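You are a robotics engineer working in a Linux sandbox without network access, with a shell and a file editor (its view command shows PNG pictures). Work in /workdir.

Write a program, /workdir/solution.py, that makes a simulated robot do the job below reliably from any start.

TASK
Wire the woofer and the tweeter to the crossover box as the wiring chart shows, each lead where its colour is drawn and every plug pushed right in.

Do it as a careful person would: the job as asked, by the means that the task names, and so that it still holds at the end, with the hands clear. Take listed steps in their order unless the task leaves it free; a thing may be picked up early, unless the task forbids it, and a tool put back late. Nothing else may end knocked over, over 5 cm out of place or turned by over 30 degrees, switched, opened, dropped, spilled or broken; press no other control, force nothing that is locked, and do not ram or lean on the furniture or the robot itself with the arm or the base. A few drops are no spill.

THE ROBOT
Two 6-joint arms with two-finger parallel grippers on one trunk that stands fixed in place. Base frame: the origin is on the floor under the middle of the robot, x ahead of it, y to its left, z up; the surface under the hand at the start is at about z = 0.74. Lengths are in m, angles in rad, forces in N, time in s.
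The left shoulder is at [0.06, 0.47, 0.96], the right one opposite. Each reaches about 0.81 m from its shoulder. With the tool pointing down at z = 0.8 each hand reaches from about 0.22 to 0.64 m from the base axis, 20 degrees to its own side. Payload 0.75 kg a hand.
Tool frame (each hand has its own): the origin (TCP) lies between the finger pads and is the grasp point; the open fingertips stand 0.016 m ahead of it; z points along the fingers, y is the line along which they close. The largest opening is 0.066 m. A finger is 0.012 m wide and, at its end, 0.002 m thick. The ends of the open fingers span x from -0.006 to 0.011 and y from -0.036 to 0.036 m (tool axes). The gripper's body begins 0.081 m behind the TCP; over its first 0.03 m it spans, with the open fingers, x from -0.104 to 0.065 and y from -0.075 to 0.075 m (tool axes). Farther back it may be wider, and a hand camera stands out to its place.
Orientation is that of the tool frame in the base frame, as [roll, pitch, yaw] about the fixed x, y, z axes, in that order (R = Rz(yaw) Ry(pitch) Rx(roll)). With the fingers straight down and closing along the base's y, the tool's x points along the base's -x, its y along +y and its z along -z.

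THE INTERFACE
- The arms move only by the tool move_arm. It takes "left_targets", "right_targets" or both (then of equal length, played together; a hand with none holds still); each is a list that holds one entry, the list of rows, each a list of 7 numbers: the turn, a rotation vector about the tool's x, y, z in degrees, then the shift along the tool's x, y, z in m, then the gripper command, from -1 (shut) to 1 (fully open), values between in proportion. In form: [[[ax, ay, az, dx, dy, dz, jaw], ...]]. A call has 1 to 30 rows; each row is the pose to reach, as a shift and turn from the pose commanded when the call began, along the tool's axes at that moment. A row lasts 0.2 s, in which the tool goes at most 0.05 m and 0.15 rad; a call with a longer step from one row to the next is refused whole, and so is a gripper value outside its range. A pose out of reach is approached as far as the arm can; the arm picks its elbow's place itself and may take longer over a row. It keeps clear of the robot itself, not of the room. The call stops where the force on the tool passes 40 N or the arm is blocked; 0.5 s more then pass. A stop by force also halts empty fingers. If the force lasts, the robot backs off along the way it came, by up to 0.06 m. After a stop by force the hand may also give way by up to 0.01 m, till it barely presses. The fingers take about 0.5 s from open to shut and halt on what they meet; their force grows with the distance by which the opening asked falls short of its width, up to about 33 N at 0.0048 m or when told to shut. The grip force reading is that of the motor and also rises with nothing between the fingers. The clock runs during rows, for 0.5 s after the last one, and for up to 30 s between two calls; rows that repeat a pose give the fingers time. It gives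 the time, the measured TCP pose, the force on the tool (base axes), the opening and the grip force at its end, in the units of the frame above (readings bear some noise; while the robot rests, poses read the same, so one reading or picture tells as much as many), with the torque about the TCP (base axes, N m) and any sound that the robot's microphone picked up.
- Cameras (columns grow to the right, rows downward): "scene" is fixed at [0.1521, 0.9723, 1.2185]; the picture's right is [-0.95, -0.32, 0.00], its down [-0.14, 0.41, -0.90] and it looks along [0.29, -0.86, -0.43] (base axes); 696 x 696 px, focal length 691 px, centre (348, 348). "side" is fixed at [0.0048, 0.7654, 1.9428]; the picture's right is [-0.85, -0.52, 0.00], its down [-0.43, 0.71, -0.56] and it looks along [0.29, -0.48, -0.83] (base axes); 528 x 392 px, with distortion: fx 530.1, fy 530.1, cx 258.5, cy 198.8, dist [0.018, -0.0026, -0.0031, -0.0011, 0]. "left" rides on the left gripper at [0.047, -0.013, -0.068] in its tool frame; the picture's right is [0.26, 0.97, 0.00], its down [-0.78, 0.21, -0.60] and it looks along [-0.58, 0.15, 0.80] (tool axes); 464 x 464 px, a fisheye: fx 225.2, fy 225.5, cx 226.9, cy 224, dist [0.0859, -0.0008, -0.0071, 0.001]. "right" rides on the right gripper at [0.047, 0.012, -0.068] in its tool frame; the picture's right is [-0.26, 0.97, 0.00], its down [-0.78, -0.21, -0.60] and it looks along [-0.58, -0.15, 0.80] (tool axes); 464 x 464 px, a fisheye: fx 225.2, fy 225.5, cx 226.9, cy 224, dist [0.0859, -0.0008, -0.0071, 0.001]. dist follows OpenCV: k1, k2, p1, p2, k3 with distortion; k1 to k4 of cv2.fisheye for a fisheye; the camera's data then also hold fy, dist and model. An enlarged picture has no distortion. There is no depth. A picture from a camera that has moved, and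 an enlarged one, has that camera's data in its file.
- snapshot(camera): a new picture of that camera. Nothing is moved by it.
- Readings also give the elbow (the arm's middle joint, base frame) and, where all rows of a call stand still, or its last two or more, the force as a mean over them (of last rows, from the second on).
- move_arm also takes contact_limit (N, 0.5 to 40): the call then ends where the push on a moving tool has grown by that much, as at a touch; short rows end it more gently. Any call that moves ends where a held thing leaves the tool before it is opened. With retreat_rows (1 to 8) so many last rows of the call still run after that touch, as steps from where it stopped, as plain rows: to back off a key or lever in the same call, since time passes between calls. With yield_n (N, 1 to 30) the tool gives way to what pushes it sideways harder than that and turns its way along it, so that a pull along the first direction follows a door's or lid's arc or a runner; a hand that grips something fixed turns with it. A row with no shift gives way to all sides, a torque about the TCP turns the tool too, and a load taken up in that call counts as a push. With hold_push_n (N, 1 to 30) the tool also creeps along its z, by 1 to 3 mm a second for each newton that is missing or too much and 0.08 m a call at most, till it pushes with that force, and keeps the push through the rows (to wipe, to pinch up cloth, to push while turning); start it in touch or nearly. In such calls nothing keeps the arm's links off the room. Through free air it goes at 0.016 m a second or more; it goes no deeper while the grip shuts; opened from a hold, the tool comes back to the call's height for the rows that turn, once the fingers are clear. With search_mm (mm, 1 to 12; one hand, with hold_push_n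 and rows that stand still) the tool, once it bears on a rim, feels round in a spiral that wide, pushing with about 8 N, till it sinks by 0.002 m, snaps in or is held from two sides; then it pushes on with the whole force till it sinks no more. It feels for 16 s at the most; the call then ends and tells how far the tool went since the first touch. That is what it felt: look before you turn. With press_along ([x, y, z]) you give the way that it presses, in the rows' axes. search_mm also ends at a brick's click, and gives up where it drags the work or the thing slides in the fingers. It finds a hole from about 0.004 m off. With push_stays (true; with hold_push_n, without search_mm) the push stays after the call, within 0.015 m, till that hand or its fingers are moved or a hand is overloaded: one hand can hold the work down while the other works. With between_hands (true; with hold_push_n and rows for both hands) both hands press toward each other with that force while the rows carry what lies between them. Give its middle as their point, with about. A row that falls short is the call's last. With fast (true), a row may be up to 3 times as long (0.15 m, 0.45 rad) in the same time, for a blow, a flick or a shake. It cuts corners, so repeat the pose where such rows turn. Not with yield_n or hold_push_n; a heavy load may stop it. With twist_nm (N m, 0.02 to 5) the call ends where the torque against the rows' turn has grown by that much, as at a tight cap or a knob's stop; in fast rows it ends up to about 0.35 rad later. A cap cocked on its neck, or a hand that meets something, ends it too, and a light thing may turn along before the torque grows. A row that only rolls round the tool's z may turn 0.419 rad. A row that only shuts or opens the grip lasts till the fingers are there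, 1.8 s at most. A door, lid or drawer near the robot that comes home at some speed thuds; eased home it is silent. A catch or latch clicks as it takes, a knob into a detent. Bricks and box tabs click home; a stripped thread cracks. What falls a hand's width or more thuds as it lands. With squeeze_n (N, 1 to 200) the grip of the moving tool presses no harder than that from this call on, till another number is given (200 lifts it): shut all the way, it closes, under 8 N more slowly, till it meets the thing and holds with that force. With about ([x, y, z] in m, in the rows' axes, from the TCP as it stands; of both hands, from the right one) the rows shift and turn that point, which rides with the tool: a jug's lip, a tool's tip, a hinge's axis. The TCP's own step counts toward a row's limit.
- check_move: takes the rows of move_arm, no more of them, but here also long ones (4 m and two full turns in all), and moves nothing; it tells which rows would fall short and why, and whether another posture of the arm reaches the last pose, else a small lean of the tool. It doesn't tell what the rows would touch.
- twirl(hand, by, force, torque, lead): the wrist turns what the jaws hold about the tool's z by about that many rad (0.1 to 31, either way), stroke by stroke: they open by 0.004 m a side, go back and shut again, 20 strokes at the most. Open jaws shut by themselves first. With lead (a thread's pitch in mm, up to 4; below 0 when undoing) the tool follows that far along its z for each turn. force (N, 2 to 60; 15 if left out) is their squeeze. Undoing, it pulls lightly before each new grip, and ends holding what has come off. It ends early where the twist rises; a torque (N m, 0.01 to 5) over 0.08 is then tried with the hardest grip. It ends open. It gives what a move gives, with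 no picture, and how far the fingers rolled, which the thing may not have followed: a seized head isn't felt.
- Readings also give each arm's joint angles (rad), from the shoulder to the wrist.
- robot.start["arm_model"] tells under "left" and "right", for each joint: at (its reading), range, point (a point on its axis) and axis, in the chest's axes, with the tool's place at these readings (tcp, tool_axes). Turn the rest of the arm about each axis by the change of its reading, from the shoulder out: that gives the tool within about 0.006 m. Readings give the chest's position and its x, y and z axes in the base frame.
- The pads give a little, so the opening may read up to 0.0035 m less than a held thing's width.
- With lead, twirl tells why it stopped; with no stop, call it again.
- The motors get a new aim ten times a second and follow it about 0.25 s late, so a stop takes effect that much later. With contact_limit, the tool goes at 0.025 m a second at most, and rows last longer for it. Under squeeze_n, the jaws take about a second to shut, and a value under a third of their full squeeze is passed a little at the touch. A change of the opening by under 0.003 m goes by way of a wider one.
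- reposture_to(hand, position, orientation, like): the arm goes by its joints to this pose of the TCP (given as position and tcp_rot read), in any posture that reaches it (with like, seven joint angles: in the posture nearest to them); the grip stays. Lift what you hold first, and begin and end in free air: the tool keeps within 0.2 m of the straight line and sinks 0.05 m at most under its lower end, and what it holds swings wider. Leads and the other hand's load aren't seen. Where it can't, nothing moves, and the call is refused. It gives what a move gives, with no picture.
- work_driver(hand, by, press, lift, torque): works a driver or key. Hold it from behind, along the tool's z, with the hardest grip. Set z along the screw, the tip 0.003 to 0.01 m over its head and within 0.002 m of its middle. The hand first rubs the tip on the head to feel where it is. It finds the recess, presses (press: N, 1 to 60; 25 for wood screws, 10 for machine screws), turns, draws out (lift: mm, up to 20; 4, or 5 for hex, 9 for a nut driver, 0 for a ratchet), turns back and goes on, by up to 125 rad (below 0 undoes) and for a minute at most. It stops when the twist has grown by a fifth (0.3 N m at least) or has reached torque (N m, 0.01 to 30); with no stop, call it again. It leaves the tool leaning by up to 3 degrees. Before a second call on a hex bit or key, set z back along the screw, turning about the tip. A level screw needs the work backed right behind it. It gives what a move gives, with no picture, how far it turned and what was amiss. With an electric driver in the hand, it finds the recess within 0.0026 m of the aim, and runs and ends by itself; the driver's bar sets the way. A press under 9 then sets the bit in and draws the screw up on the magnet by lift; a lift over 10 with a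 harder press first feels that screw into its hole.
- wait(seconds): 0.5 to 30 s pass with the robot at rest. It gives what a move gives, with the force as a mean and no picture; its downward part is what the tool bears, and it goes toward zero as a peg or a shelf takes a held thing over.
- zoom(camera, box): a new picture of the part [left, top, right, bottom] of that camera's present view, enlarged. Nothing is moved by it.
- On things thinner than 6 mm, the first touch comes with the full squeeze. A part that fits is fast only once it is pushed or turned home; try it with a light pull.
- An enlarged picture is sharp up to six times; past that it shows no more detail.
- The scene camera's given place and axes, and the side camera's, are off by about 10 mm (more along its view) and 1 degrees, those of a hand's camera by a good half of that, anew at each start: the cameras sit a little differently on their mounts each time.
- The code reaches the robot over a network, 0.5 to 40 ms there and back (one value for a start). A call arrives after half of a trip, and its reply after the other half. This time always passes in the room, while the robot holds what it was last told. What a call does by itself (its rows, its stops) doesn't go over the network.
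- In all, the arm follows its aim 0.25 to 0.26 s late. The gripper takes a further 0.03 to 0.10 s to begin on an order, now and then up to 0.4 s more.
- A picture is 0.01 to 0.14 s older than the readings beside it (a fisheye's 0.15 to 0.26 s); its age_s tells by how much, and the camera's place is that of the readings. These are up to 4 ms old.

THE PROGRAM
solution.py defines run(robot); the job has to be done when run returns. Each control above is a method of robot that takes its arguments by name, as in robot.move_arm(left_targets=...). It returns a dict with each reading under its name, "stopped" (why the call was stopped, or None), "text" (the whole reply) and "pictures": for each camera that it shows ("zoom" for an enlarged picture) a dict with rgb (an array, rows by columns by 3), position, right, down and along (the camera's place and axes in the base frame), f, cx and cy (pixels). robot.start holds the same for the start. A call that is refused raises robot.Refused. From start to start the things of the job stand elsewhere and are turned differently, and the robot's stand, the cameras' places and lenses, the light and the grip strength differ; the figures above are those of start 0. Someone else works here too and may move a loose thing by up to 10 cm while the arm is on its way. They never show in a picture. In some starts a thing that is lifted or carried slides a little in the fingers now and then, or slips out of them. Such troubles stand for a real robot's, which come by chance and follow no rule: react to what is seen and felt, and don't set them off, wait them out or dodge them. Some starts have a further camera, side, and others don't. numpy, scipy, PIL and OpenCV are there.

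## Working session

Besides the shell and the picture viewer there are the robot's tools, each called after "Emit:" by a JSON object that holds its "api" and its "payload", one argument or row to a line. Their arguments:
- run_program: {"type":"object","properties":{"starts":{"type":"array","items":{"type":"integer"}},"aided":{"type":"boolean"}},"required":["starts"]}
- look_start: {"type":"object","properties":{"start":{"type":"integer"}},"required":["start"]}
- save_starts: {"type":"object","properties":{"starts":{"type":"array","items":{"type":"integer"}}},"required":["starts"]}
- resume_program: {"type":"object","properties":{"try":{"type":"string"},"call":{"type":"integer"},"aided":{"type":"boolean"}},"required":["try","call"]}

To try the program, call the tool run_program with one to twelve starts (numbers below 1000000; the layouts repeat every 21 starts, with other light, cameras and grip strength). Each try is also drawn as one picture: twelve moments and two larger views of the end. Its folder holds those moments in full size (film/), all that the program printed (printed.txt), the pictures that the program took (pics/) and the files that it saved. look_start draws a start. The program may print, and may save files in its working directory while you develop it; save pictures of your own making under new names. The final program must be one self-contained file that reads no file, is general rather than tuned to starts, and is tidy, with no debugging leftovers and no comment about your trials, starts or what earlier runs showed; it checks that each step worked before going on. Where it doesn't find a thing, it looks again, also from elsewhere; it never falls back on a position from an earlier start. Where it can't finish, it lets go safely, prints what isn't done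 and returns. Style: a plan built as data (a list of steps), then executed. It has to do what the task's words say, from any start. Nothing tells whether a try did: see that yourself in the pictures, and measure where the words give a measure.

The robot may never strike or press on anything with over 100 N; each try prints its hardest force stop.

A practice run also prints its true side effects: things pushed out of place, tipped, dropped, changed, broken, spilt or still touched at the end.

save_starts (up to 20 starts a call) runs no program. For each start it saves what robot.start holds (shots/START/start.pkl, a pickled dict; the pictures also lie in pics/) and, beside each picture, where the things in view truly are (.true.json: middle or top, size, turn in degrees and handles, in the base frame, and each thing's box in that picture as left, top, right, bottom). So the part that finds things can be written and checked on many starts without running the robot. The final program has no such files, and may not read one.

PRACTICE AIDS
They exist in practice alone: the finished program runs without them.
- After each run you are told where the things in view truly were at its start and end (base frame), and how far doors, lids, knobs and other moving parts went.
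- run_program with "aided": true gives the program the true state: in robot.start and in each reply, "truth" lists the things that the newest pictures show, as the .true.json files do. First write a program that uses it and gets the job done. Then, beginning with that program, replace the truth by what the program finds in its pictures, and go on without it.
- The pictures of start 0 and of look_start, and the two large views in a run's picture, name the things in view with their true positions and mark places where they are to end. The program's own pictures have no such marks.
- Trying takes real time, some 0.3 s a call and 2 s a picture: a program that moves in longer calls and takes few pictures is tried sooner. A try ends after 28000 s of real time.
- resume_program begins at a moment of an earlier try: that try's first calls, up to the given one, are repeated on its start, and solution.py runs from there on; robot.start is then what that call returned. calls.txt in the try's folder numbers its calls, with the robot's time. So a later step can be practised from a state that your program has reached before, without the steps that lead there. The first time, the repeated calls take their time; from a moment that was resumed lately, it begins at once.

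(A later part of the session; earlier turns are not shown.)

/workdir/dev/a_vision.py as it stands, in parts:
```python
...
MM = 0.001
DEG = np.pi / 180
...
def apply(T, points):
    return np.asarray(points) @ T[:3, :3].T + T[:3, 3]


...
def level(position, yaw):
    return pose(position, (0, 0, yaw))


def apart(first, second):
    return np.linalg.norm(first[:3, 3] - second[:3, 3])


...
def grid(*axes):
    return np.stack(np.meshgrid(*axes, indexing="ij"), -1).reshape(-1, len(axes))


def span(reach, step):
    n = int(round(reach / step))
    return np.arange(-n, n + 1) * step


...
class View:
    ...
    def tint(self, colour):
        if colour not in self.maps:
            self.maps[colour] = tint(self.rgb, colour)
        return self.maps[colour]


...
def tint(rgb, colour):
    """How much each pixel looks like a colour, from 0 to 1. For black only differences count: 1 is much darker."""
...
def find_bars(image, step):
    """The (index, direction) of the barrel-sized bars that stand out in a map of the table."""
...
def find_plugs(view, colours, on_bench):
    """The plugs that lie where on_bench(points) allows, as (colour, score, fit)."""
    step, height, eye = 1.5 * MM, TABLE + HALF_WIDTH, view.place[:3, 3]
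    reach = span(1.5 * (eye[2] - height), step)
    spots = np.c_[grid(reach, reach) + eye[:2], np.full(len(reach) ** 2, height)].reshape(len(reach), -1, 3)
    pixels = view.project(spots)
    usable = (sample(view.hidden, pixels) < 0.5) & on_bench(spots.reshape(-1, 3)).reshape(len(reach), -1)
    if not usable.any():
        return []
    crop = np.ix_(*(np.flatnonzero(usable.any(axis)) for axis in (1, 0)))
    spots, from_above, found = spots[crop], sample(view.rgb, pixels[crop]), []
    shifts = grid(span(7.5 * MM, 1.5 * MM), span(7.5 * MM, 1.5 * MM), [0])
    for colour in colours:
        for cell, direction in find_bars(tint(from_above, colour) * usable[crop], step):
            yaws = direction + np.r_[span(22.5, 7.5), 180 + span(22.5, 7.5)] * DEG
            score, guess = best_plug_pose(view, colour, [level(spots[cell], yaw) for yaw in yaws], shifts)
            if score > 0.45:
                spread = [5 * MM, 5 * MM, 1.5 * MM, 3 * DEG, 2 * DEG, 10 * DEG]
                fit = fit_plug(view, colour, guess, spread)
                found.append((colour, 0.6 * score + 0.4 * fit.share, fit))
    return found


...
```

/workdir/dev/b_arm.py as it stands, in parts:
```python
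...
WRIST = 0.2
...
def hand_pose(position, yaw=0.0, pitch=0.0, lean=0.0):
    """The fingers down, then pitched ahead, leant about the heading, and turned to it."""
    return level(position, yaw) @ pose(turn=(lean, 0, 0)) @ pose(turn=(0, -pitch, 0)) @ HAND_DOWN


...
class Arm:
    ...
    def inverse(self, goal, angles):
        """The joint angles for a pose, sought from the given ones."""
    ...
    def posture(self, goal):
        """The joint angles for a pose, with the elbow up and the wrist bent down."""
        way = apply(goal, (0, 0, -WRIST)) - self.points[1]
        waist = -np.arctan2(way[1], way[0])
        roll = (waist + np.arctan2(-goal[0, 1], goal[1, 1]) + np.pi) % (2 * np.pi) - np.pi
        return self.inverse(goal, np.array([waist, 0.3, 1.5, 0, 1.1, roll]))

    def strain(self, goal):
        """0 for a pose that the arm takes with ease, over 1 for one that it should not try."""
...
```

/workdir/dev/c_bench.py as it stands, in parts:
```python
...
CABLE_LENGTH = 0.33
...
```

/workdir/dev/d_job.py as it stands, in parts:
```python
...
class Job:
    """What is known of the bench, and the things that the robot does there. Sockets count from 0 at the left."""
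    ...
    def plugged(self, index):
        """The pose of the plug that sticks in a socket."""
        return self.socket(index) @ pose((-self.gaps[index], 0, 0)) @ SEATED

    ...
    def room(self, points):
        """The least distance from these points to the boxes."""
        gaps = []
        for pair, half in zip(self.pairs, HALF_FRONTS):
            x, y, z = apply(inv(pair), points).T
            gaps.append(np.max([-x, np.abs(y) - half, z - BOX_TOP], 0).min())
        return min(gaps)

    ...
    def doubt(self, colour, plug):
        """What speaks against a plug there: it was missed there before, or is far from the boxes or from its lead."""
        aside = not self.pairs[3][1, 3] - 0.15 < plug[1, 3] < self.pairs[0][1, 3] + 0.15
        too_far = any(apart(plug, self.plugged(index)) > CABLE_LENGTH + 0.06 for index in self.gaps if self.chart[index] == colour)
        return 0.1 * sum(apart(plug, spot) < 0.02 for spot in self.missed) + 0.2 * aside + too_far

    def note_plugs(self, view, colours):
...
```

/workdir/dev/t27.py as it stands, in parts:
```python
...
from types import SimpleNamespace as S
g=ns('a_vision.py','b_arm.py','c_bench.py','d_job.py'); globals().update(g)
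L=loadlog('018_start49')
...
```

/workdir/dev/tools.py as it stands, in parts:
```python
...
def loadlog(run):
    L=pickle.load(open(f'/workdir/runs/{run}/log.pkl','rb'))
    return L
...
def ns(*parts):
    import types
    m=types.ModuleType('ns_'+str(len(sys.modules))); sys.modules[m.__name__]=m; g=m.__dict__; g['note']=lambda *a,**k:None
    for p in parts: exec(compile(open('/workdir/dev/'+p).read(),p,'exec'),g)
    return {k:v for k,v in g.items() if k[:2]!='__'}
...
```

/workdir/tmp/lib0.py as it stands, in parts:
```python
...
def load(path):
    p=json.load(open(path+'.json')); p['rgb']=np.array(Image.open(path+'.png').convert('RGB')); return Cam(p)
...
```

```bash
cd /workdir/dev; mkdir -p old/018; cp a_vision.py b_arm.py c_bench.py d_job.py old/018/
python3 - <<'E'
import re
s=open('b_arm.py').read()
old='''        waist = -np.arctan2(way[1], way[0])
        roll = (waist + np.arctan2(-goal[0, 1], goal[1, 1]) + np.pi) % (2 * np.pi) - np.pi
        return self.inverse(goal, np.array([waist, 0.3, 1.5, 0, 1.1, roll]))
'''
new='''        waist = -self.outward * np.arctan2(way[1], way[0])
        roll = waist + self.outward * np.arctan2(-goal[0, 1], goal[1, 1])
        angles = self.inverse(goal, np.array([waist, 0.3, 1.5, 0, 1.1, roll]))
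        return (angles + np.pi) % (2 * np.pi) - np.pi
'''
assert old in s
open('b_arm.py','w').write(s.replace(old,new))
E
python3 t27.py
python3 - <<'E'
import sys; sys.path.insert(0,'/workdir/dev')
from tools import *
from types import SimpleNamespace as S
g=ns('a_vision.py','b_arm.py','c_bench.py','d_job.py'); globals().update(g)
job=Job(S(start=pickle.load(open('/workdir/shots/0/start.pkl','rb'))))
for arm in job.arms:
    print(arm.limits.T)
    # seed quality
    for y in (0.05,0.3):
      for yaw in (-120,-60,0,60,120):
        goal=hand_pose((0.4,y*arm.outward,0.8),yaw*DEG,16*DEG)
        way = apply(goal, (0, 0, -WRIST)) - arm.points[1]
        waist = -arm.outward * np.arctan2(way[1], way[0]); roll = waist + arm.outward * np.arctan2(-goal[0, 1], goal[1, 1])
        print(arm.side,y,yaw,round(waist,2),round(roll,2),arm.posture(goal),round(arm.strain(goal),2))
E
```

```text
left 3 0 0.024 [np.float64(141.29), np.float64(142.46)] [ 1.1   1.51 -0.1   0.03  1.68 -0.94]
left 3 -24 0.02 [np.float64(145.18), np.float64(148.07)] [ 1.1   1.51 -0.1   0.04  1.7  -1.36]
left 3 24 0.022 [np.float64(138.48), np.float64(138.43)] [ 1.11  1.51 -0.1   0.02  1.67 -0.52]
left 16 0 0.018 [np.float64(114.22), np.float64(105.59)] [ 1.05  1.52 -0.09  0.17  1.55 -0.97]
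left 16 -24 0.006 [np.float64(136.23), np.float64(136.05)] [ 1.04  1.52 -0.1   0.2   1.66 -1.39]
left 16 24 0.002 [np.float64(99.08), np.float64(85.2)] [ 1.08  1.51 -0.07  0.11  1.46 -0.54]
left 26 0 0.015 [np.float64(97.4), np.float64(82.65)] [ 1.02  1.53 -0.07  0.29  1.44 -1.  ]
left 26 -24 -0.003 [np.float64(131.77), np.float64(130.22)] [ 1.    1.53 -0.1   0.33  1.63 -1.42]
left 26 24 0.001 [np.float64(74.82), np.float64(53.26)] [ 1.05  1.52 -0.05  0.19  1.29 -0.56]
left 37 0 0.008 [np.float64(83.18), np.float64(62.48)] [ 0.97  1.55 -0.06  0.44  1.33 -1.05]
left 37 -24 -0.01 [np.float64(129.44), np.float64(127.51)] [ 0.95  1.55 -0.1   0.48  1.61 -1.45]
left 37 24 0.002 [np.float64(54.46), np.float64(27.04)] [ 1.02  1.53 -0.01  0.29  1.09 -0.61]
right 3 0 0.024 [0, 0] [ 0.52  0.6   1.78 -0.04  0.8   2.59]
right 3 -24 0.02 [np.float64(1.19), np.float64(1.13)] [ 0.51  0.6   1.78 -0.01  0.81  2.98]
right 3 24 0.022 [0, 0] [ 0.52  0.59  1.8  -0.06  0.78  2.19]
right 16 0 0.018 [0, 0] [ 0.57  0.71  1.59 -0.16  1.09  2.7 ]
right 16 -24 0.006 [np.float64(3.1), np.float64(2.78)] [ 0.53  0.73  1.54 -0.05  1.14  3.01]
right 16 24 0.002 [0, 0] [ 0.61  0.67  1.66 -0.26  1.    2.4 ]
right 26 0 0.015 [0, 0] [ 0.61  0.81  1.42 -0.21  1.32  2.75]
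right 26 -24 -0.003 [np.float64(3.91), np.float64(3.26)] [ 0.54  0.85  1.35 -0.06  1.39  3.02]
right 26 24 0.001 [0, 0] [ 0.67  0.75  1.55 -0.36  1.18  2.49]
right 37 0 0.008 [np.float64(0.01), np.float64(0.55)] [ 0.64  0.95  1.21 -0.27  1.57  2.77]
right 37 -24 -0.01 [np.float64(4.09), np.float64(7.44)] [ 0.55  1.    1.11 -0.08  1.67  3.03]
right 37 24 0.002 [0, 0] [ 0.72  0.86  1.41 -0.45  1.38  2.55]
[[-3.05 -1.82  0.03 -3.05 -1.83 -3.05]
 [ 3.05  1.22  3.11  3.05  2.2   3.05]]
left 0.05 -120 0.79 -1.3 [ 0.79  0.79  1.25  0.31  1.05 -1.45] 0
left 0.05 -60 0.87 -0.17 [ 0.87  0.68  1.47  0.07  0.72 -0.22] 0
left 0.05 0 0.97 0.97 [ 0.97  0.74  1.35 -0.29  0.91  1.14] 0
left 0.05 60 0.98 2.03 [ 0.98  0.94  0.95 -0.25  1.38  2.09] 0.09
left 0.05 120 0.9 3.0 [ 0.9   1.14  0.57 -0.04  1.71  3.  ] 2.17
left 0.3 -120 0.32 -1.77 [ 0.32  0.43  1.94  0.36  0.86 -2.03] 0
left 0.3 -60 0.37 -0.67 [ 0.37  0.31  2.16  0.38  0.48 -1.  ] 0.0
left 0.3 0 0.54 0.54 [ 0.54  0.31  2.17 -0.33  0.44  0.82] 0.03
left 0.3 60 0.61 1.66 [ 0.61  0.41  1.97 -0.39  0.82  1.93] 0
left 0.3 120 0.53 2.63 [ 0.53  0.52  1.77 -0.15  1.1   2.71] 0
[[-3.05 -1.82  0.03 -3.05 -1.83 -3.05]
 [ 3.05  1.22  3.11  3.05  2.2   3.05]]
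right 0.05 -120 0.9 3.0 [ 0.9   1.14  0.56 -0.04  1.71  3.  ] 2.17
right 0.05 -60 0.98 2.03 [ 0.98  0.95  0.95 -0.25  1.38  2.09] 0.09
right 0.05 0 0.97 0.97 [ 0.97  0.74  1.34 -0.29  0.91  1.14] 0
right 0.05 60 0.87 -0.17 [ 0.87  0.68  1.47  0.07  0.72 -0.22] 0
right 0.05 120 0.79 -1.3 [ 0.79  0.79  1.25  0.31  1.05 -1.45] 0
right 0.3 -120 0.54 2.63 [ 0.53  0.52  1.77 -0.15  1.1   2.71] 0
right 0.3 -60 0.61 1.66 [ 0.61  0.41  1.97 -0.39  0.82  1.93] 0
right 0.3 0 0.54 0.54 [ 0.54  0.31  2.17 -0.33  0.45  0.82] 0.02
right 0.3 60 0.37 -0.67 [ 0.37  0.31  2.16  0.38  0.48 -1.  ] 0.0
right 0.3 120 0.32 -1.77 [ 0.32  0.43  1.95  0.36  0.86 -2.03] 0
```

```bash
cd /workdir/dev
python3 - <<'E'
s=open('a_vision.py').read()
old='''    shifts = grid(span(7.5 * MM, 1.5 * MM), span(7.5 * MM, 1.5 * MM), [0])
    for colour in colours:
        for cell, direction in find_bars(tint(from_above, colour) * usable[crop], step):
            yaws = direction + np.r_[span(22.5, 7.5), 180 + span(22.5, 7.5)] * DEG
'''
new='''    slides = grid(span(24 * MM, 2 * MM), span(7.5 * MM, 1.5 * MM), [0])
    for colour in colours:
        for cell, direction in find_bars(tint(from_above, colour) * usable[crop], step):
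            yaws = direction + np.r_[span(22.5, 7.5), 180 + span(22.5, 7.5)] * DEG
            shifts = apply(level((0, 0, 0), direction), slides)
'''
assert old in s
open('a_vision.py','w').write(s.replace(old,new))
s=open('d_job.py').read()
old='''        """What speaks against a plug there: it was missed there before, or is far from the boxes or from its lead."""
        aside = not self.pairs[3][1, 3] - 0.15 < plug[1, 3] < self.pairs[0][1, 3] + 0.15
        too_far = any(apart(plug, self.plugged(index)) > CABLE_LENGTH + 0.06 for index in self.gaps if self.chart[index] == colour)
        return 0.1 * sum(apart(plug, spot) < 0.02 for spot in self.missed) + 0.2 * aside + too_far
'''
new='''        """What speaks against a plug there: it was missed there before, or would lie in a box, far aside or off its lead."""
        aside = not self.pairs[3][1, 3] - 0.15 < plug[1, 3] < self.pairs[0][1, 3] + 0.15
        in_box = self.room(plug[None, :3, 3]) < 3.5 * MM
        too_far = any(apart(plug, self.plugged(index)) > CABLE_LENGTH + 0.06 for index in self.gaps if self.chart[index] == colour)
        return 0.1 * sum(apart(plug, spot) < 0.02 for spot in self.missed) + 0.2 * (aside or in_box) + too_far
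'''
assert old in s
open('d_job.py','w').write(s.replace(old,new))
E
for c in 90 149 188; do python3 t28.py 018_start59 $c black; done; time OMP_NUM_THREADS=1 python3 t29.py '01[78]' black
```

```text
black 0.82 0.69 [445.57 170.9  745.91] 17
black 0.56 0.62 [527.39 -42.99 746.19] -88
black 0.48 0.43 [526.49  11.36 745.83] -89
black 0.93 0.82 [466.76  94.84 745.98] 14
black 0.47 0.36 [427.91  78.74 745.89] 18
black 0.52 0.34 [439.93  84.29 745.94] 24
[([0.452, 0.166, 0.746], 14.0), ([0.472, 0.089, 0.746], 14.0)]
black 0.43 0.41 [525.38  43.82 746.21] -89
black 0.81 0.59 [467.6   94.17 745.83] 16
black 0.92 0.77 [443.44 171.48 746.31] 14
black 0.4 0.29 [492.77 141.88 746.05] -167
[([0.452, 0.166, 0.746], 14.0), ([0.472, 0.089, 0.746], 14.0)]
black 0.41 0.32 [524.25 -24.23 745.67] 86
black 0.8 0.88 [468.51 101.83 746.14] -23
[([0.508, 0.248, 0.78], 1.0), ([0.475, 0.094, 0.746], -25.0)]
black zoom true 98 [0.67 0.73 0.75 0.8  0.87] under .58: 1 | false over .45/.5/.58: 42 16 0 0.57
black wide true 7 [0.05 0.25 0.49 0.84 0.87] under .58: 1 | false over .45/.5/.58: 13 3 1 0.59
time 3.0470918155851816
[('start59', 360, 'black', 0)]
[('start42', 39, 'black', 0.57, [0.353, 0.245]), ('start54', 49, 'black', 0.56, [0.45, -0.032]), ('start55', 216, 'black', 0.57, [0.401, 0.071]), ('start56', 38, 'black', 0.59, [0.28, 0.368])]
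real	5m27.544s
user	10m11.546s
sys	0m2.520s
```

```bash
cd /workdir/dev; python3 t28.py 018_start59 360 black; python3 tl.py 018_start55
```

```text
black 0.67 0.63 [468.14 102.06 747.11] 155
black 0.43 0.35 [526.93 -38.6  746.18] -88
black 0.49 0.5 [393.86 -80.76 745.62] -11
black 0.43 0.39 [ 511.29 -139.84  746.  ] 92
[([0.508, 0.248, 0.78], 1.0), ([0.475, 0.094, 0.746], -25.0)]
0 t=0 the hand cameras
4 t=9 the boxes
29 t=50 the chart
31 t=55 the leads
37 t=78 the red plug in woofer +
    39 hold left cost 0.12 lean -0 pitch 16 skew 0 op 25 at [371. 296.] 15
    55-72 run->[-1.5 -0.2 -0. ] push n=14 end [18.4 -0.2 -0.2] F [-15.   0.   4.] minFx -15 owed 15.1
    77 gap 0  0.98 [-0.1  0.   0.  -0.6  0.1 -0. ]
77 t=138 the black plug in woofer -
    79 hold left cost 0.09 lean -0 pitch 16 skew 0 op 25 at [393. 114.] 32
    95-111 run->[-2.4  0.7 -0.7] push n=13 end [17.7  0.1 -0.2] F [-13.   2.   4.] minFx -13 owed 12.4
    116 gap 1  0.90 [-0.1  0.2  0.1  2.  -0.1  0.4]
116 t=192 the red plug in LOW +
    118 hold left cost 0.14 lean -0 pitch 16 skew 0 op 25 at [398. 220.] -20
    131 TROUBLE the red plug in LOW +: the fingers do not get round the red plug
133 t=223 the red plug in LOW +
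    135 hold left cost 0.00 lean 0 pitch 3 skew 0 op 25 at [404. 239.] -13
    150 lay [359. 258. 791.] -> [375. 258.]
    156 hold left cost 0.21 lean -0 pitch 16 skew 0 op 25 at [396. 241.] -23
    172-193 run->[-1.7  0.2 -0.3] push n=18 end [22.   1.  -0.3] F [-18.   7.   6.] minFx -18 owed 21.3
    198 gap 2  0.95 [ 0.  -0.1  0.  -0.   0.1  0.4]
198 t=315 the black plug in LOW -
    204 hold left cost 0.94 lean -10 pitch 16 skew 24 op 25 at [480.  50.] -20
    212 follow  black 0.50 [ -1.8   4.4   0.4   0.3   4.7 -11.1]
    212 TROUBLE the black plug in LOW -: the black plug is not where it lay
214 t=364 the black plug in LOW -
    216 hold left cost 0.55 lean 0 pitch 16 skew 24 op 25 at [482.  53.] -13
    223 follow  black 0.67 [-0.1 -1.6  4.3  0.6 16.6  2.4]
    225 follow  black 0.64 [-0.4 -0.8 -0.3  0.6 -0.1  1. ]
    227 follow  black 0.61 [-3.7 -0.8  1.3  3.1 -0.1 -0.8]
    231 lay [415.  58. 778.] -> [402.  28.]
    237 hold left cost 0.15 lean -10 pitch 16 skew 0 op 25 at [406.  28.] -29
    255-274 run->[-1.4  0.2  0.3] push n=16 end [18.1 -0.9 -0.7] F [-16.   5.   8.] minFx -17 owed 20.5
    279 gap 3  0.75 [-0.2  0.2  0.  -3.3 -0.   0.8]
279 t=463 the blue plug in tweeter +
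    284 hold right cost 0.09 lean 0 pitch 16 skew 0 op 25 at [ 363. -156.] 6
    300-316 run->[-2.5  0.3 -0.1] push n=13 end [18.1 -0.2 -0.9] F [-17.  -4.   7.] minFx -17 owed 11.9
    321 gap 6  1.00 [-0.1  0.1 -0.   0.1  0.  -0.4]
321 t=522 the yellow plug in HIGH +
    326 hold left cost 0.59 lean -20 pitch 21 skew -12 op 25 at [472. 150.] 27
    342-370 run->[-1.7 -0.   0.4] push n=25 end [25.4 -2.7 -3.7] F [-18.   6.   2.] minFx -21 owed 35.4
    375 gap 4  0.94 [-0.1  0.2  0.1 -9.5  0.2 -0.3]
375 t=597 the yellow plug in tweeter -
    378 hold right cost 0.10 lean 0 pitch 16 skew 0 op 25 at [439. -70.] -41
    394-409 run->[-3.  -0.9 -0.8] push n=12 end [17.7 -0.1 -0.7] F [-15.  -2.   6.] minFx -15 owed 9.3
    414 gap 7  0.98 [ 0.1  1.2 -0.1 -2.4  0.1 -2.5]
414 t=653 the blue plug in HIGH -
    418 hold right cost 0.15 lean 10 pitch 16 skew 0 op 25 at [339.  39.] 87
    434-454 run->[-1.   0.1  0.6] push n=17 end [18.6  0.1 -1.3] F [-19.  -5.   4.] minFx -19 owed 22.9
    459 gap 5  0.97 [-0.   0.1  0.  10.8  0.  -0.2]
459 t=714 a look at tweeter
    461 gap 6  0.97 [-0.2  0.1  0.  -2.1  0.  -0.2]
    461 gap 7  0.94 [ 0.2  1.2 -0.4  0.6 -0.9 -2.9]
461 t=717 a look at HIGH
    463 gap 4  0.90 [-0.1  1.   0.2 -7.8  0.5 -1.9]
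    463 gap 5  0.91 [-0.1  0.3 -0.  14.6 -0.1 -0.3]
463 t=721 a look at LOW
    466 gap 2  0.97 [ 0.  -0.9 -0.3 -4.  -0.9  2.4]
    466 gap 3  0.86 [-0.3  0.4 -0.  -5.6 -0.   0.1]
466 t=730 a look at woofer
    468 gap 0  0.91 [ 0.1 -1.1 -0.3 -3.1 -0.8  2.8]
    468 gap 1  0.94 [ 0.1 -0.1  0.   0.6  0.1  0.1]
468 t=734 the hands clear
t 738.4
```

View /workdir/tmp/m.jpg

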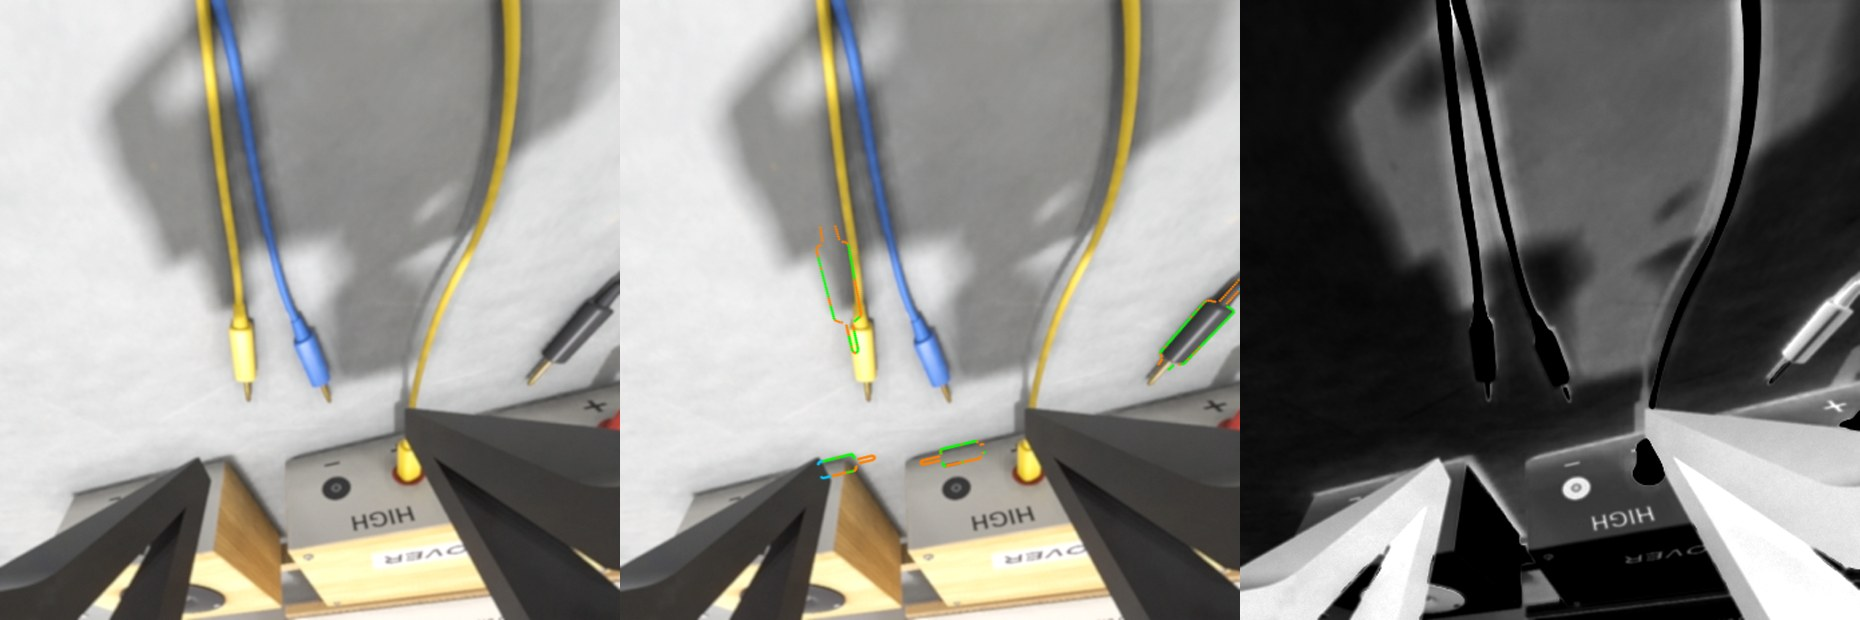

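```bash
cd /workdir/dev; ls /workdir/runs/018_start55 /workdir/runs/018_start55/film; python3 - <<'E'
from tools import *
L=loadlog('018_start55')
for t in L[-1]['truth']: print(t)
E
python3 tl.py 018_start59 | sed -n '/HIGH -/,$p' | head -60
```

```text
/workdir/runs/018_start55:
calls.txt
film
film.png
log.pkl
pics
printed.txt
solution.py

/workdir/runs/018_start55/film:
00_0s.png
01_28s.png
02_78s.png
03_108s.png
04_136s.png
05_179s.png
06_259s.png
07_329s.png
08_411s.png
09_510s.png
10_701s.png
11_738s.png
{'name': 'red test lead', 'centre': [0.462, 0.146, 0.783], 'corners': [[0.47, 0.295, 0.78], [0.459, 0.035, 0.785], [0.461, 0.034, 0.781], [0.474, 0.297, 0.78]], 'top_z': 0.787}
{'name': 'red plug', 'centre': [0.501, 0.302, 0.78], 'size': [0.012, 0.012, 0.058], 'yaw': -79.0, 'tilt': 90, 'foot_top_z': [0.774, 0.786]}
{'name': 'red plug', 'centre': [0.5, 0.109, 0.78], 'size': [0.012, 0.012, 0.058], 'yaw': -84.0, 'tilt': 90, 'foot_top_z': [0.774, 0.786]}
{'name': 'black test lead', 'centre': [0.41, 0.152, 0.756], 'corners': [[0.385, 0.09, 0.747], [0.476, 0.057, 0.779], [0.481, 0.248, 0.78], [0.388, 0.209, 0.744]], 'top_z': 0.78}
{'name': 'black plug', 'centre': [0.508, 0.252, 0.78], 'size': [0.012, 0.012, 0.058], 'yaw': -82.0, 'tilt': 90, 'foot_top_z': [0.774, 0.786]}
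{'name': 'black plug', 'centre': [0.502, 0.058, 0.78], 'size': [0.012, 0.012, 0.058], 'yaw': -88.0, 'tilt': 91, 'foot_top_z': [0.772, 0.787]}
{'name': 'yellow test lead', 'centre': [0.46, -0.083, 0.78], 'corners': [[0.458, 0.036, 0.781], [0.458, -0.24, 0.78], [0.462, -0.242, 0.78], [0.461, 0.038, 0.783]], 'top_z': 0.784}
{'name': 'yellow plug', 'centre': [0.507, -0.017, 0.78], 'size': [0.012, 0.012, 0.058], 'yaw': -89.0, 'tilt': 90, 'foot_top_z': [0.772, 0.788]}
{'name': 'yellow plug', 'centre': [0.489, -0.243, 0.78], 'size': [0.012, 0.012, 0.058], 'yaw': -93.0, 'tilt': 90, 'foot_top_z': [0.773, 0.787]}
{'name': 'blue test lead', 'centre': [0.395, -0.128, 0.761], 'corners': [[0.349, -0.167, 0.745], [0.462, -0.193, 0.779], [0.482, -0.071, 0.779], [0.375, -0.072, 0.759]], 'top_z': 0.779}
{'name': 'blue plug', 'centre': [0.509, -0.07, 0.78], 'size': [0.012, 0.012, 0.058], 'yaw': -87.0, 'tilt': 90, 'foot_top_z': [0.773, 0.787]}
{'name': 'blue plug', 'centre': [0.489, -0.193, 0.78], 'size': [0.012, 0.012, 0.058], 'yaw': -90.0, 'tilt': 91, 'foot_top_z': [0.773, 0.786]}
{'name': 'thumb nut', 'centre': [0.36, -0.535, 0.747], 'size': [0.025, 0.025, 0.014], 'yaw': -90.0, 'tilt': 0, 'foot_top_z': [0.74, 0.754]}
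{'name': 'grey coil', 'centre': [0.44, -0.525, 0.749], 'size': [0.036, 0.036, 0.019], 'yaw': -65.0, 'tilt': 0, 'foot_top_z': [0.74, 0.759]}
{'name': 'thumb nut', 'centre': [0.39, -0.61, 0.747], 'size': [0.025, 0.025, 0.014], 'yaw': -90.0, 'tilt': 0, 'foot_top_z': [0.74, 0.754]}
{'name': 'thumb nut', 'centre': [0.46, -0.61, 0.747], 'size': [0.025, 0.025, 0.014], 'yaw': -90.0, 'tilt': 0, 'foot_top_z': [0.74, 0.754]}
248 t=394 the blue plug in HIGH -
    251 hold right cost 0.22 lean 10 pitch 21 skew 0 op 25 at [ 422. -205.] -23
    267-289 run->[-1.4  0.   0.5] push n=19 end [19.1  1.7 -5.4] F [-21.  -8.   5.] minFx -21 owed 27.0
    294 gap 5  0.94 [-5.5  0.  -0.  -2.1  0.2 -0.1]
    297-313 run->[13.3  1.3  0.3] push n=13 end [19.8  1.5 -5.1] F [-21.  -8.   5.] minFx -21 owed 25.5
    318 gap 5  0.94 [-4.7  0.1 -0.  -3.7  0.3 -0.4]
    321-336 run->[13.  -0.2 -0.7] push n=12 end [19.2  1.7 -5.3] F [-21.  -9.   6.] minFx -21 owed 24.1
    341 gap 5  0.99 [-3.8  0.2 -0.  -3.3  0.3 -0.5]
    341 TROUBLE the blue plug in HIGH -: the blue plug is not right in the socket HIGH -
343 t=520 the blue plug in HIGH -
    345 gap 5  0.93 [-3.8  0.2 -0.  -4.1  0.3 -0.4]
    354 lay [440. -52. 782.] -> [440. -52.]
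    360 hold right cost 0.22 lean 10 pitch 21 skew 0 op 25 at [443. -46.] 10
    376-396 run->[-1.2  1.6  0.8] push n=17 end [20.9  0.9 -1.2] F [-23. -11.   7.] minFx -23 owed 20.3
    401 gap 5  0.92 [-0.   0.4 -0.  -4.1  0.2 -1. ]
401 t=603 the blue plug in tweeter +
    403 hold right cost 0.09 lean 0 pitch 16 skew 0 op 25 at [ 402. -255.] -66
    419-437 run->[-2.4  0.5  0.8] push n=15 end [18.8  0.6 -1. ] F [-18.  -2.   6.] minFx -18 owed 16.3
    442 gap 6  1.00 [-0.2  0.1  0.   4.8  0.3 -0.3]
442 t=661 the yellow plug in tweeter -
    444 hold right cost 0.09 lean 0 pitch 16 skew 0 op 25 at [427. -82.] -16
    460-478 run->[-2.3  0.1 -0.4] push n=15 end [19.   0.1 -1.6] F [-19.  -2.   5.] minFx -19 owed 16.3
    483 gap 7  0.95 [-0.1  0.2  0.   1.1  0.  -0.5]
483 t=713 a look at tweeter
    485 gap 6  1.00 [-0.   0.2  0.   1.1  0.1  0.2]
    485 gap 7  0.88 [  0.3   0.   -0.1 -11.1   0.1  -0.9]
485 t=716 a look at HIGH
    488 gap 4  0.98 [ -0.2   0.2   0.2 -23.6   0.2  -0.1]
    488 gap 5  0.95 [-0.1 -0.1  0.2 16.2  0.1 -0.1]
488 t=725 a look at LOW
    490 gap 2  0.94 [ 0.   0.2  0.1 -2.3 -0.1 -0.1]
    490 gap 3  0.03 [ 0.1  0.1 -0.   1.  -0.  -0.1]
490 t=728 a look at woofer
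    492 gap 0  0.97 [ 0.2  0.   0.  -3.5  0.1 -0. ]
    492 gap 1  0.76 [-0.2 -0.   0.  -3.2  0.1 -0.6]
492 t=732 the red plug in woofer +
492 t=732 the black plug in LOW -
    494 hold left cost 0.46 lean -0 pitch 21 skew -24 op 25 at [469. 103.] -24
    498 follow  black 0.67 [ 1.4  0.7 -0.2 -0.5  1.   0.1]
    501 follow  black 0.63 [ 3.  -1.  -2.3 -5.1 -0.9  0.8]
    514-531 run->[-1.7  0.4  0.4] push n=14 end [18.1 -0.3 -0.3] F [-14.   6.   5.] minFx -14 owed 15.2
    536 gap 3  0.82 [-0.1 -0.1 -0.  16.1  0.   0.6]
536 t=794 the red plug in LOW +
536 t=794 the black plug in woofer -
536 t=794 the yellow plug in HIGH +
536 t=794 the blue plug in HIGH -
536 t=794 the blue plug in tweeter +
536 t=794 the yellow plug in tweeter -
536 t=794 a look at tweeter
    539 gap 6  0.97 [-0.2  0.1  0.1  0.2  0.1  0.2]
    539 gap 7  0.94 [ 0.1  0.1 -0.   6.5 -0.  -0.5]
539 t=803 a look at HIGH
    542 gap 4  0.95 [ -0.1  -0.    0.1 -25.6   0.1   0.1]
    542 gap 5  0.92 [ 0.5 -0.1  0.1  3.7  0.1  0.1]
542 t=813 a look at LOW
    544 gap 2  0.91 [-0.1  0.2  0.1 -3.3 -0.1 -0. ]
    544 gap 3  0.79 [ 0.2 -0.3  0.1 11.5  0.1 -0.1]
544 t=816 a look at woofer
    546 gap 0  0.97 [ 0.2  0.1  0.  -4.1 -0.  -0.1]
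    546 gap 1  0.77 [ 0.2 -0.   0.  -1.   0.1 -0.3]
```

View /workdir/runs/018_start55/film/11_738s.png

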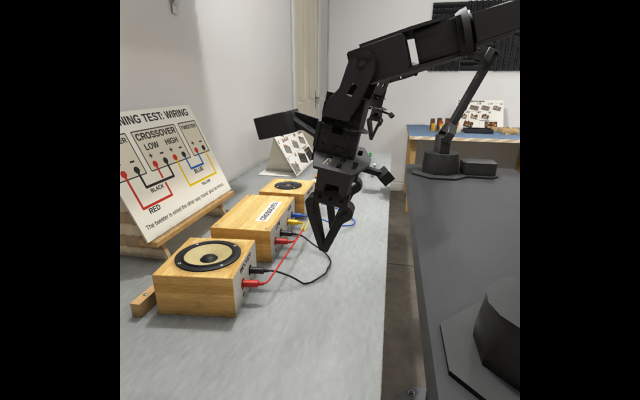

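```bash
cd /workdir/dev; python3 tl.py 018_start59 262 296 full; python3 tl.py 018_start59 370 400 full; python3 show.py 018_start59 262,266,293,294,371,375,400,401 4 420
```

```text
    264 pair 5  0.82 [ 0.1 -0.2  0.8  0.3  0.2  0.1]
    266 hold  blue 0.98 [-0.4  0.   0.2 -1.9 -0.4 -0. ]
      267 run [-13.4   1.9   0.6] [-4.7 -4.5  0.7] 0
      268 run [-9.4 -0.   0.8] [-4.9 -4.8  1.1] 0
      269 run [-4.9  0.4  0.6] [-5.3 -4.5  1. ] 0
      270 run [-1.4  0.   0.5] [-5.2 -4.7  1.3] 0
      271 push [ 1.1 -1.2  0.5] [-0.2  0.1  0. ] 0.0
      272 push [ 3.5 -0.1  0.2] [-1.2 -1.1  1.5] 0.1
      273 push [ 4.5 -0.3  0.1] [-2.  -1.5  0.8] 1.6
      274 push [ 5.8  0.  -0.2] [-4.  -2.4  1.6] 2.8
      275 push [ 7.9  0.2 -0.2] [ 6.1  7.5 -1.2] 3.2
      276 push [11.5  0.2 -0.6] [-6.5 -3.9  3.9] 2.1
      277 push [11.5  0.4 -1.2] [-5.1 -2.3  4.5] 4.6
      278 push [11.6  0.5 -1.8] [-10.2  -4.4   4.4] 7.0
      279 push [11.7  0.8 -2.2] [-2.1  3.4  3.8] 9.4
      280 push [11.9  0.9 -2.2] [-13.4  -6.1   5.6] 11.7
      281 push [12.5  1.2 -2.8] [-17.6  -8.5   6.2] 13.6
      282 push [12.5  1.3 -3.5] [-4.   3.4  4. ] 16.1
      283 push [12.9  1.6 -3.8] [-18.2  -7.9   5.5] 18.2
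      284 push [13.1  1.1 -3.9] [-7.5  3.2  2.3] 20.5
      285 push [14.3  1.4 -4.1] [-17.3  -6.1   6. ] 21.8
      286 push [14.7  1.6 -4.4] [-19.3  -8.7   6.1] 23.9
      287 push [15.4  1.8 -5. ] [-20.3  -8.7   4.8] 25.7
      288 push [16.8  1.6 -5. ] [-18.7  -4.7   4.6] 26.9
      289 push [19.1  1.7 -5.4] [-21.2  -8.3   4.8] 27.0
    294 pair 5  1.00 [ 0.1 -0.1 -0.   0.2 -0.   0.2]
    294 gap 5  0.94 [-5.5  0.  -0.  -2.1  0.2 -0.1]
t 823.1
    370 hold  blue 1.00 [ 0.4 -0.  -0.5 -0.3 -0.5  0.9]
    373 pair 5  0.77 [ 0.3  0.2 -0.  -0.1 -0.   0. ]
    375 hold  blue 0.97 [-0.4  0.   0.2  0.5  0.   0.7]
      376 run [-13.9  -0.5   0.5] [-4.8 -5.5  0.9] 0
      377 run [-8.2 -1.   0.9] [-5.2 -5.2  0.5] 0
      378 run [-4.4  0.  -0. ] [-4.6 -4.1  1.2] 0
      379 run [-1.2  1.6  0.8] [-4.6 -4.8  1.7] 0
      380 push [ 1.4 -0.4  0.6] [ 0.1  0.  -0.2] -0.1
      381 push [ 3.2 -0.5  0.2] [-0.8 -0.7 -0.6] 0.6
      382 push [ 4.9 -0.3  0.4] [-2.4 -1.9  1.5] 1.4
      383 push [ 7.  -0.2  0.3] [-0.3  1.   0.5] 1.7
      384 push [ 8.7 -0.1  0.1] [-2.8 -2.1  0.8] 2.6
      385 push [ 9.6 -0.2  0.2] [-2.6 -1.1  2.1] 4.2
      386 push [11.6  0.   0. ] [-5.6 -3.1  2.7] 4.6
      387 push [11.8  0.  -0.1] [-4.7 -1.4  2.9] 6.9
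      388 push [13.   0.4 -0.1] [-8.2 -3.7  2.9] 8.3
      389 push [13.2  0.2 -0.7] [ 2.8  8.5 -1.7] 10.5
      390 push [14.   0.9 -1. ] [-15.2  -7.    5. ] 12.3
      391 push [14.   0.9 -1.3] [-4.9  2.9  1.2] 14.8
      392 push [14.7  1.1 -1.8] [-19.6  -9.7   7.3] 16.6
      393 push [14.8  1.1 -1.9] [-6.8  1.8  1.8] 19.0
      394 push [16.2  1.3 -2.6] [-21.  -11.7   7.5] 20.0
      395 push [20.2  0.4 -0.7] [-14.3  -4.8  -6.4] 18.6
      396 push [20.9  0.9 -1.2] [-22.6 -11.1   6.8] 20.3
t 823.1
4 pictures
```

View /workdir/tmp/m.jpg

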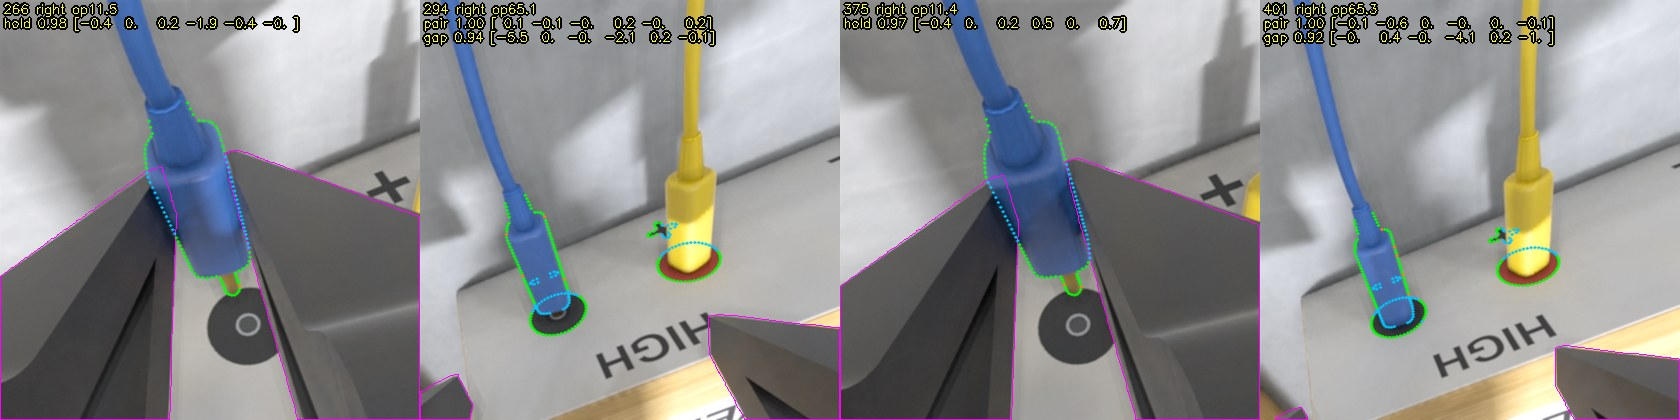

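```bash
cd /workdir/dev; cat t25.py; cat t24.py; python3 tl.py 018_start55 342 372 full
```

```text
"""all insertion attempts: where the run-up ended, and whether the pin went in"""
from tools import *
rows=[]
for run in sorted(glob.glob('/workdir/runs/'+(sys.argv[1] if len(sys.argv)>1 else '01[67]')+'_*')):
    name=os.path.basename(run); L=loadlog(name); runs=[]; push=[]; side=None
    def flush():
        global runs,push
        if len(runs)>=4 and push and runs[0]['tip'][0]<0:
            T=np.array([e['tip'] for e in push])*1000; O=np.array([e['owed'] for e in push])*1000
            k=np.flatnonzero(T[:,0]>7); k=k[0] if len(k) else len(T)-1
            rows.append((name,runs[0]['call'],side,runs[-1]['tip']*1000,T[0],T[-1],O[k],O[:k+1].max(),min(e['force'][0] for e in push[:k+1])))
        runs=[];push=[]
    for e in L:
        if e['kind']=='send': s=e['side']
        if e['kind']=='step' and e['what']=='run':
            if push: flush()
            runs.append(e); side=s
        elif e['kind']=='step' and e['what']=='push': push.append(e)
        elif e['kind']=='fit': flush()
np.set_printoptions(precision=1)
ok=[r for r in rows if r[5][0]>7]; print(len(ok),'in of',len(rows))
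A=np.array([np.r_[r[3],r[4],r[7],r[8]] for r in ok]); print('in: run end, first push, owed, load\n',np.percentile(A,[0,5,50,95,100],axis=0))
for r in rows:
    if r[5][0]<=7: print(*r[:6],round(r[7],1),round(r[8],1))
from tools import *
Z=[];P=[]
for run in sorted(glob.glob('/workdir/runs/01[67]_*')):
    name=os.path.basename(run); L=loadlog(name); prev=None; seq=[]; pushes=[]
    for e in L:
        if e['kind']=='send':
            s=e['side']; r=e['reply']
            if prev is not None and prev['side']==s and prev['reply'][s+'_grip_width']>0.015 and 0.008<r[s+'_grip_width']<0.0145 and r[s+'_position'][2]<0.77:
                Z.append((prev['reply'][s+'_wrist_force'][2],r[s+'_wrist_force'][2],bool(r['stopped'])))
            prev=e
        if e['kind']=='step' and e['what']=='push':
            r=prev['reply']; F=np.array(r.get(prev['side']+'_mean force',r[prev['side']+'_wrist_force']))
            seq.append((e['tip'][0]*1000,e['force'][0],np.linalg.norm(F),'snap' in (r.get('heard') or ''),r[prev['side']+'_finger_force']))
        elif e['kind']=='fit' and e['what']=='gap' and seq:
            S=np.array(seq); k=np.flatnonzero(S[:,3]); k=k[0] if len(k) else len(S)
            P.append((name,len(S),k<len(S),S[:k,1].min() if k else 0,S[:k,2].max() if k else 0,S[:,2].max(),S[-1,0],-e['change'][0]*1000,S[-1,4])); seq=[]
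        elif e['kind']=='step' and e['what']=='run': seq=[]
Z=np.array(Z); print(len(Z),'before',np.percentile(Z[:,0],[0,10,50,75,90,95,100]),'after',np.percentile(Z[:,1],[0,10,50,75,90,95,100]),Z[Z[:,2]>0])
A=np.array([p[1:] for p in P],float); s=A[:,1]>0
print('snapped',s.sum(),'of',len(A))
for j,n in ((2,'load before snap'),(3,'raw before snap'),(4,'raw max'),(5,'tip end'),(6,'gap')): print(n,np.percentile(A[s,j],[0,5,50,90,95,99,100]))
for p in P:
    if not p[2]: print(p[0],np.round(p[1:],1))
      342 run [-14.4  -1.    0.9] [-4.8  5.6  0.8] 0
      343 run [-10.7  -1.1   0.9] [-4.8  6.   0.7] 0
      344 run [-5.5 -0.2  0.4] [-4.9  6.   0.7] 0
      345 run [-1.7 -0.   0.4] [-4.2  5.3  1.4] 0
      346 push [ 0.6 -0.2  0.3] [-0.3  0.3  0.2] 0.2
      347 push [ 1.5 -0.5  0.1] [-2.7  1.9  1.3] 1.8
      348 push [3.7 0.2 0.5] [-0.5 -0.1  0.7] 2.1
      349 push [5.9 0.1 0.3] [-3.5  2.4  1.4] 2.4
      350 push [ 7.2 -0.3 -0.2] [-3.1  1.7  1.5] 3.6
      351 push [ 8.  -0.1 -0. ] [-2.8  0.1  0.6] 5.3
      352 push [10.2  0.2  0. ] [-3.  -0.5 -0.2] 5.6
      353 push [11.5 -0.1 -0.1] [-4.9  2.8  1.7] 6.8
      354 push [11.6 -0.2 -0.3] [  4.2 -11.   -2.8] 9.2
      355 push [12.3 -0.3 -0.5] [-6.1  2.7  2.1] 11.0
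      356 push [12.9 -1.  -1.6] [-10.4   5.2   4. ] 12.9
      357 push [12.9 -0.9 -1.6] [  2.3 -10.6  -2.2] 15.4
      358 push [13.8 -1.9 -2.9] [-15.6  10.9   4.7] 17.0
      359 push [14.4 -2.  -3.3] [-6.5 -1.7  1.7] 18.9
      360 push [15.8 -3.  -3.8] [-15.9   9.6   6.4] 20.0
      361 push [16.  -3.  -4.2] [-15.7   8.1   6.6] 22.3
      362 push [16.7 -3.2 -4.7] [-18.6  12.1   6. ] 24.1
      363 push [17.6 -3.2 -5. ] [-19.4  11.    4.9] 25.7
      364 push [19.2 -3.5 -4.7] [-15.4   6.4   4.7] 26.6
      365 push [19.5 -3.6 -4.9] [-17.9   7.5   5. ] 28.8
      366 push [19.6 -3.5 -4.9] [-19.3   7.9   3.9] 31.3
      367 push [20.4 -3.8 -5.3] [-20.6   8.5   3.9] 32.9
      368 push [20.6 -3.6 -4.8] [ -5.6 -11.2  -2.4] 35.2
      369 push [25.2 -2.5 -3.6] [-14.9   2.1   0.1] 33.1
      370 push [25.4 -2.7 -3.7] [-18.5   5.5   1.9] 35.4
t 738.4
```

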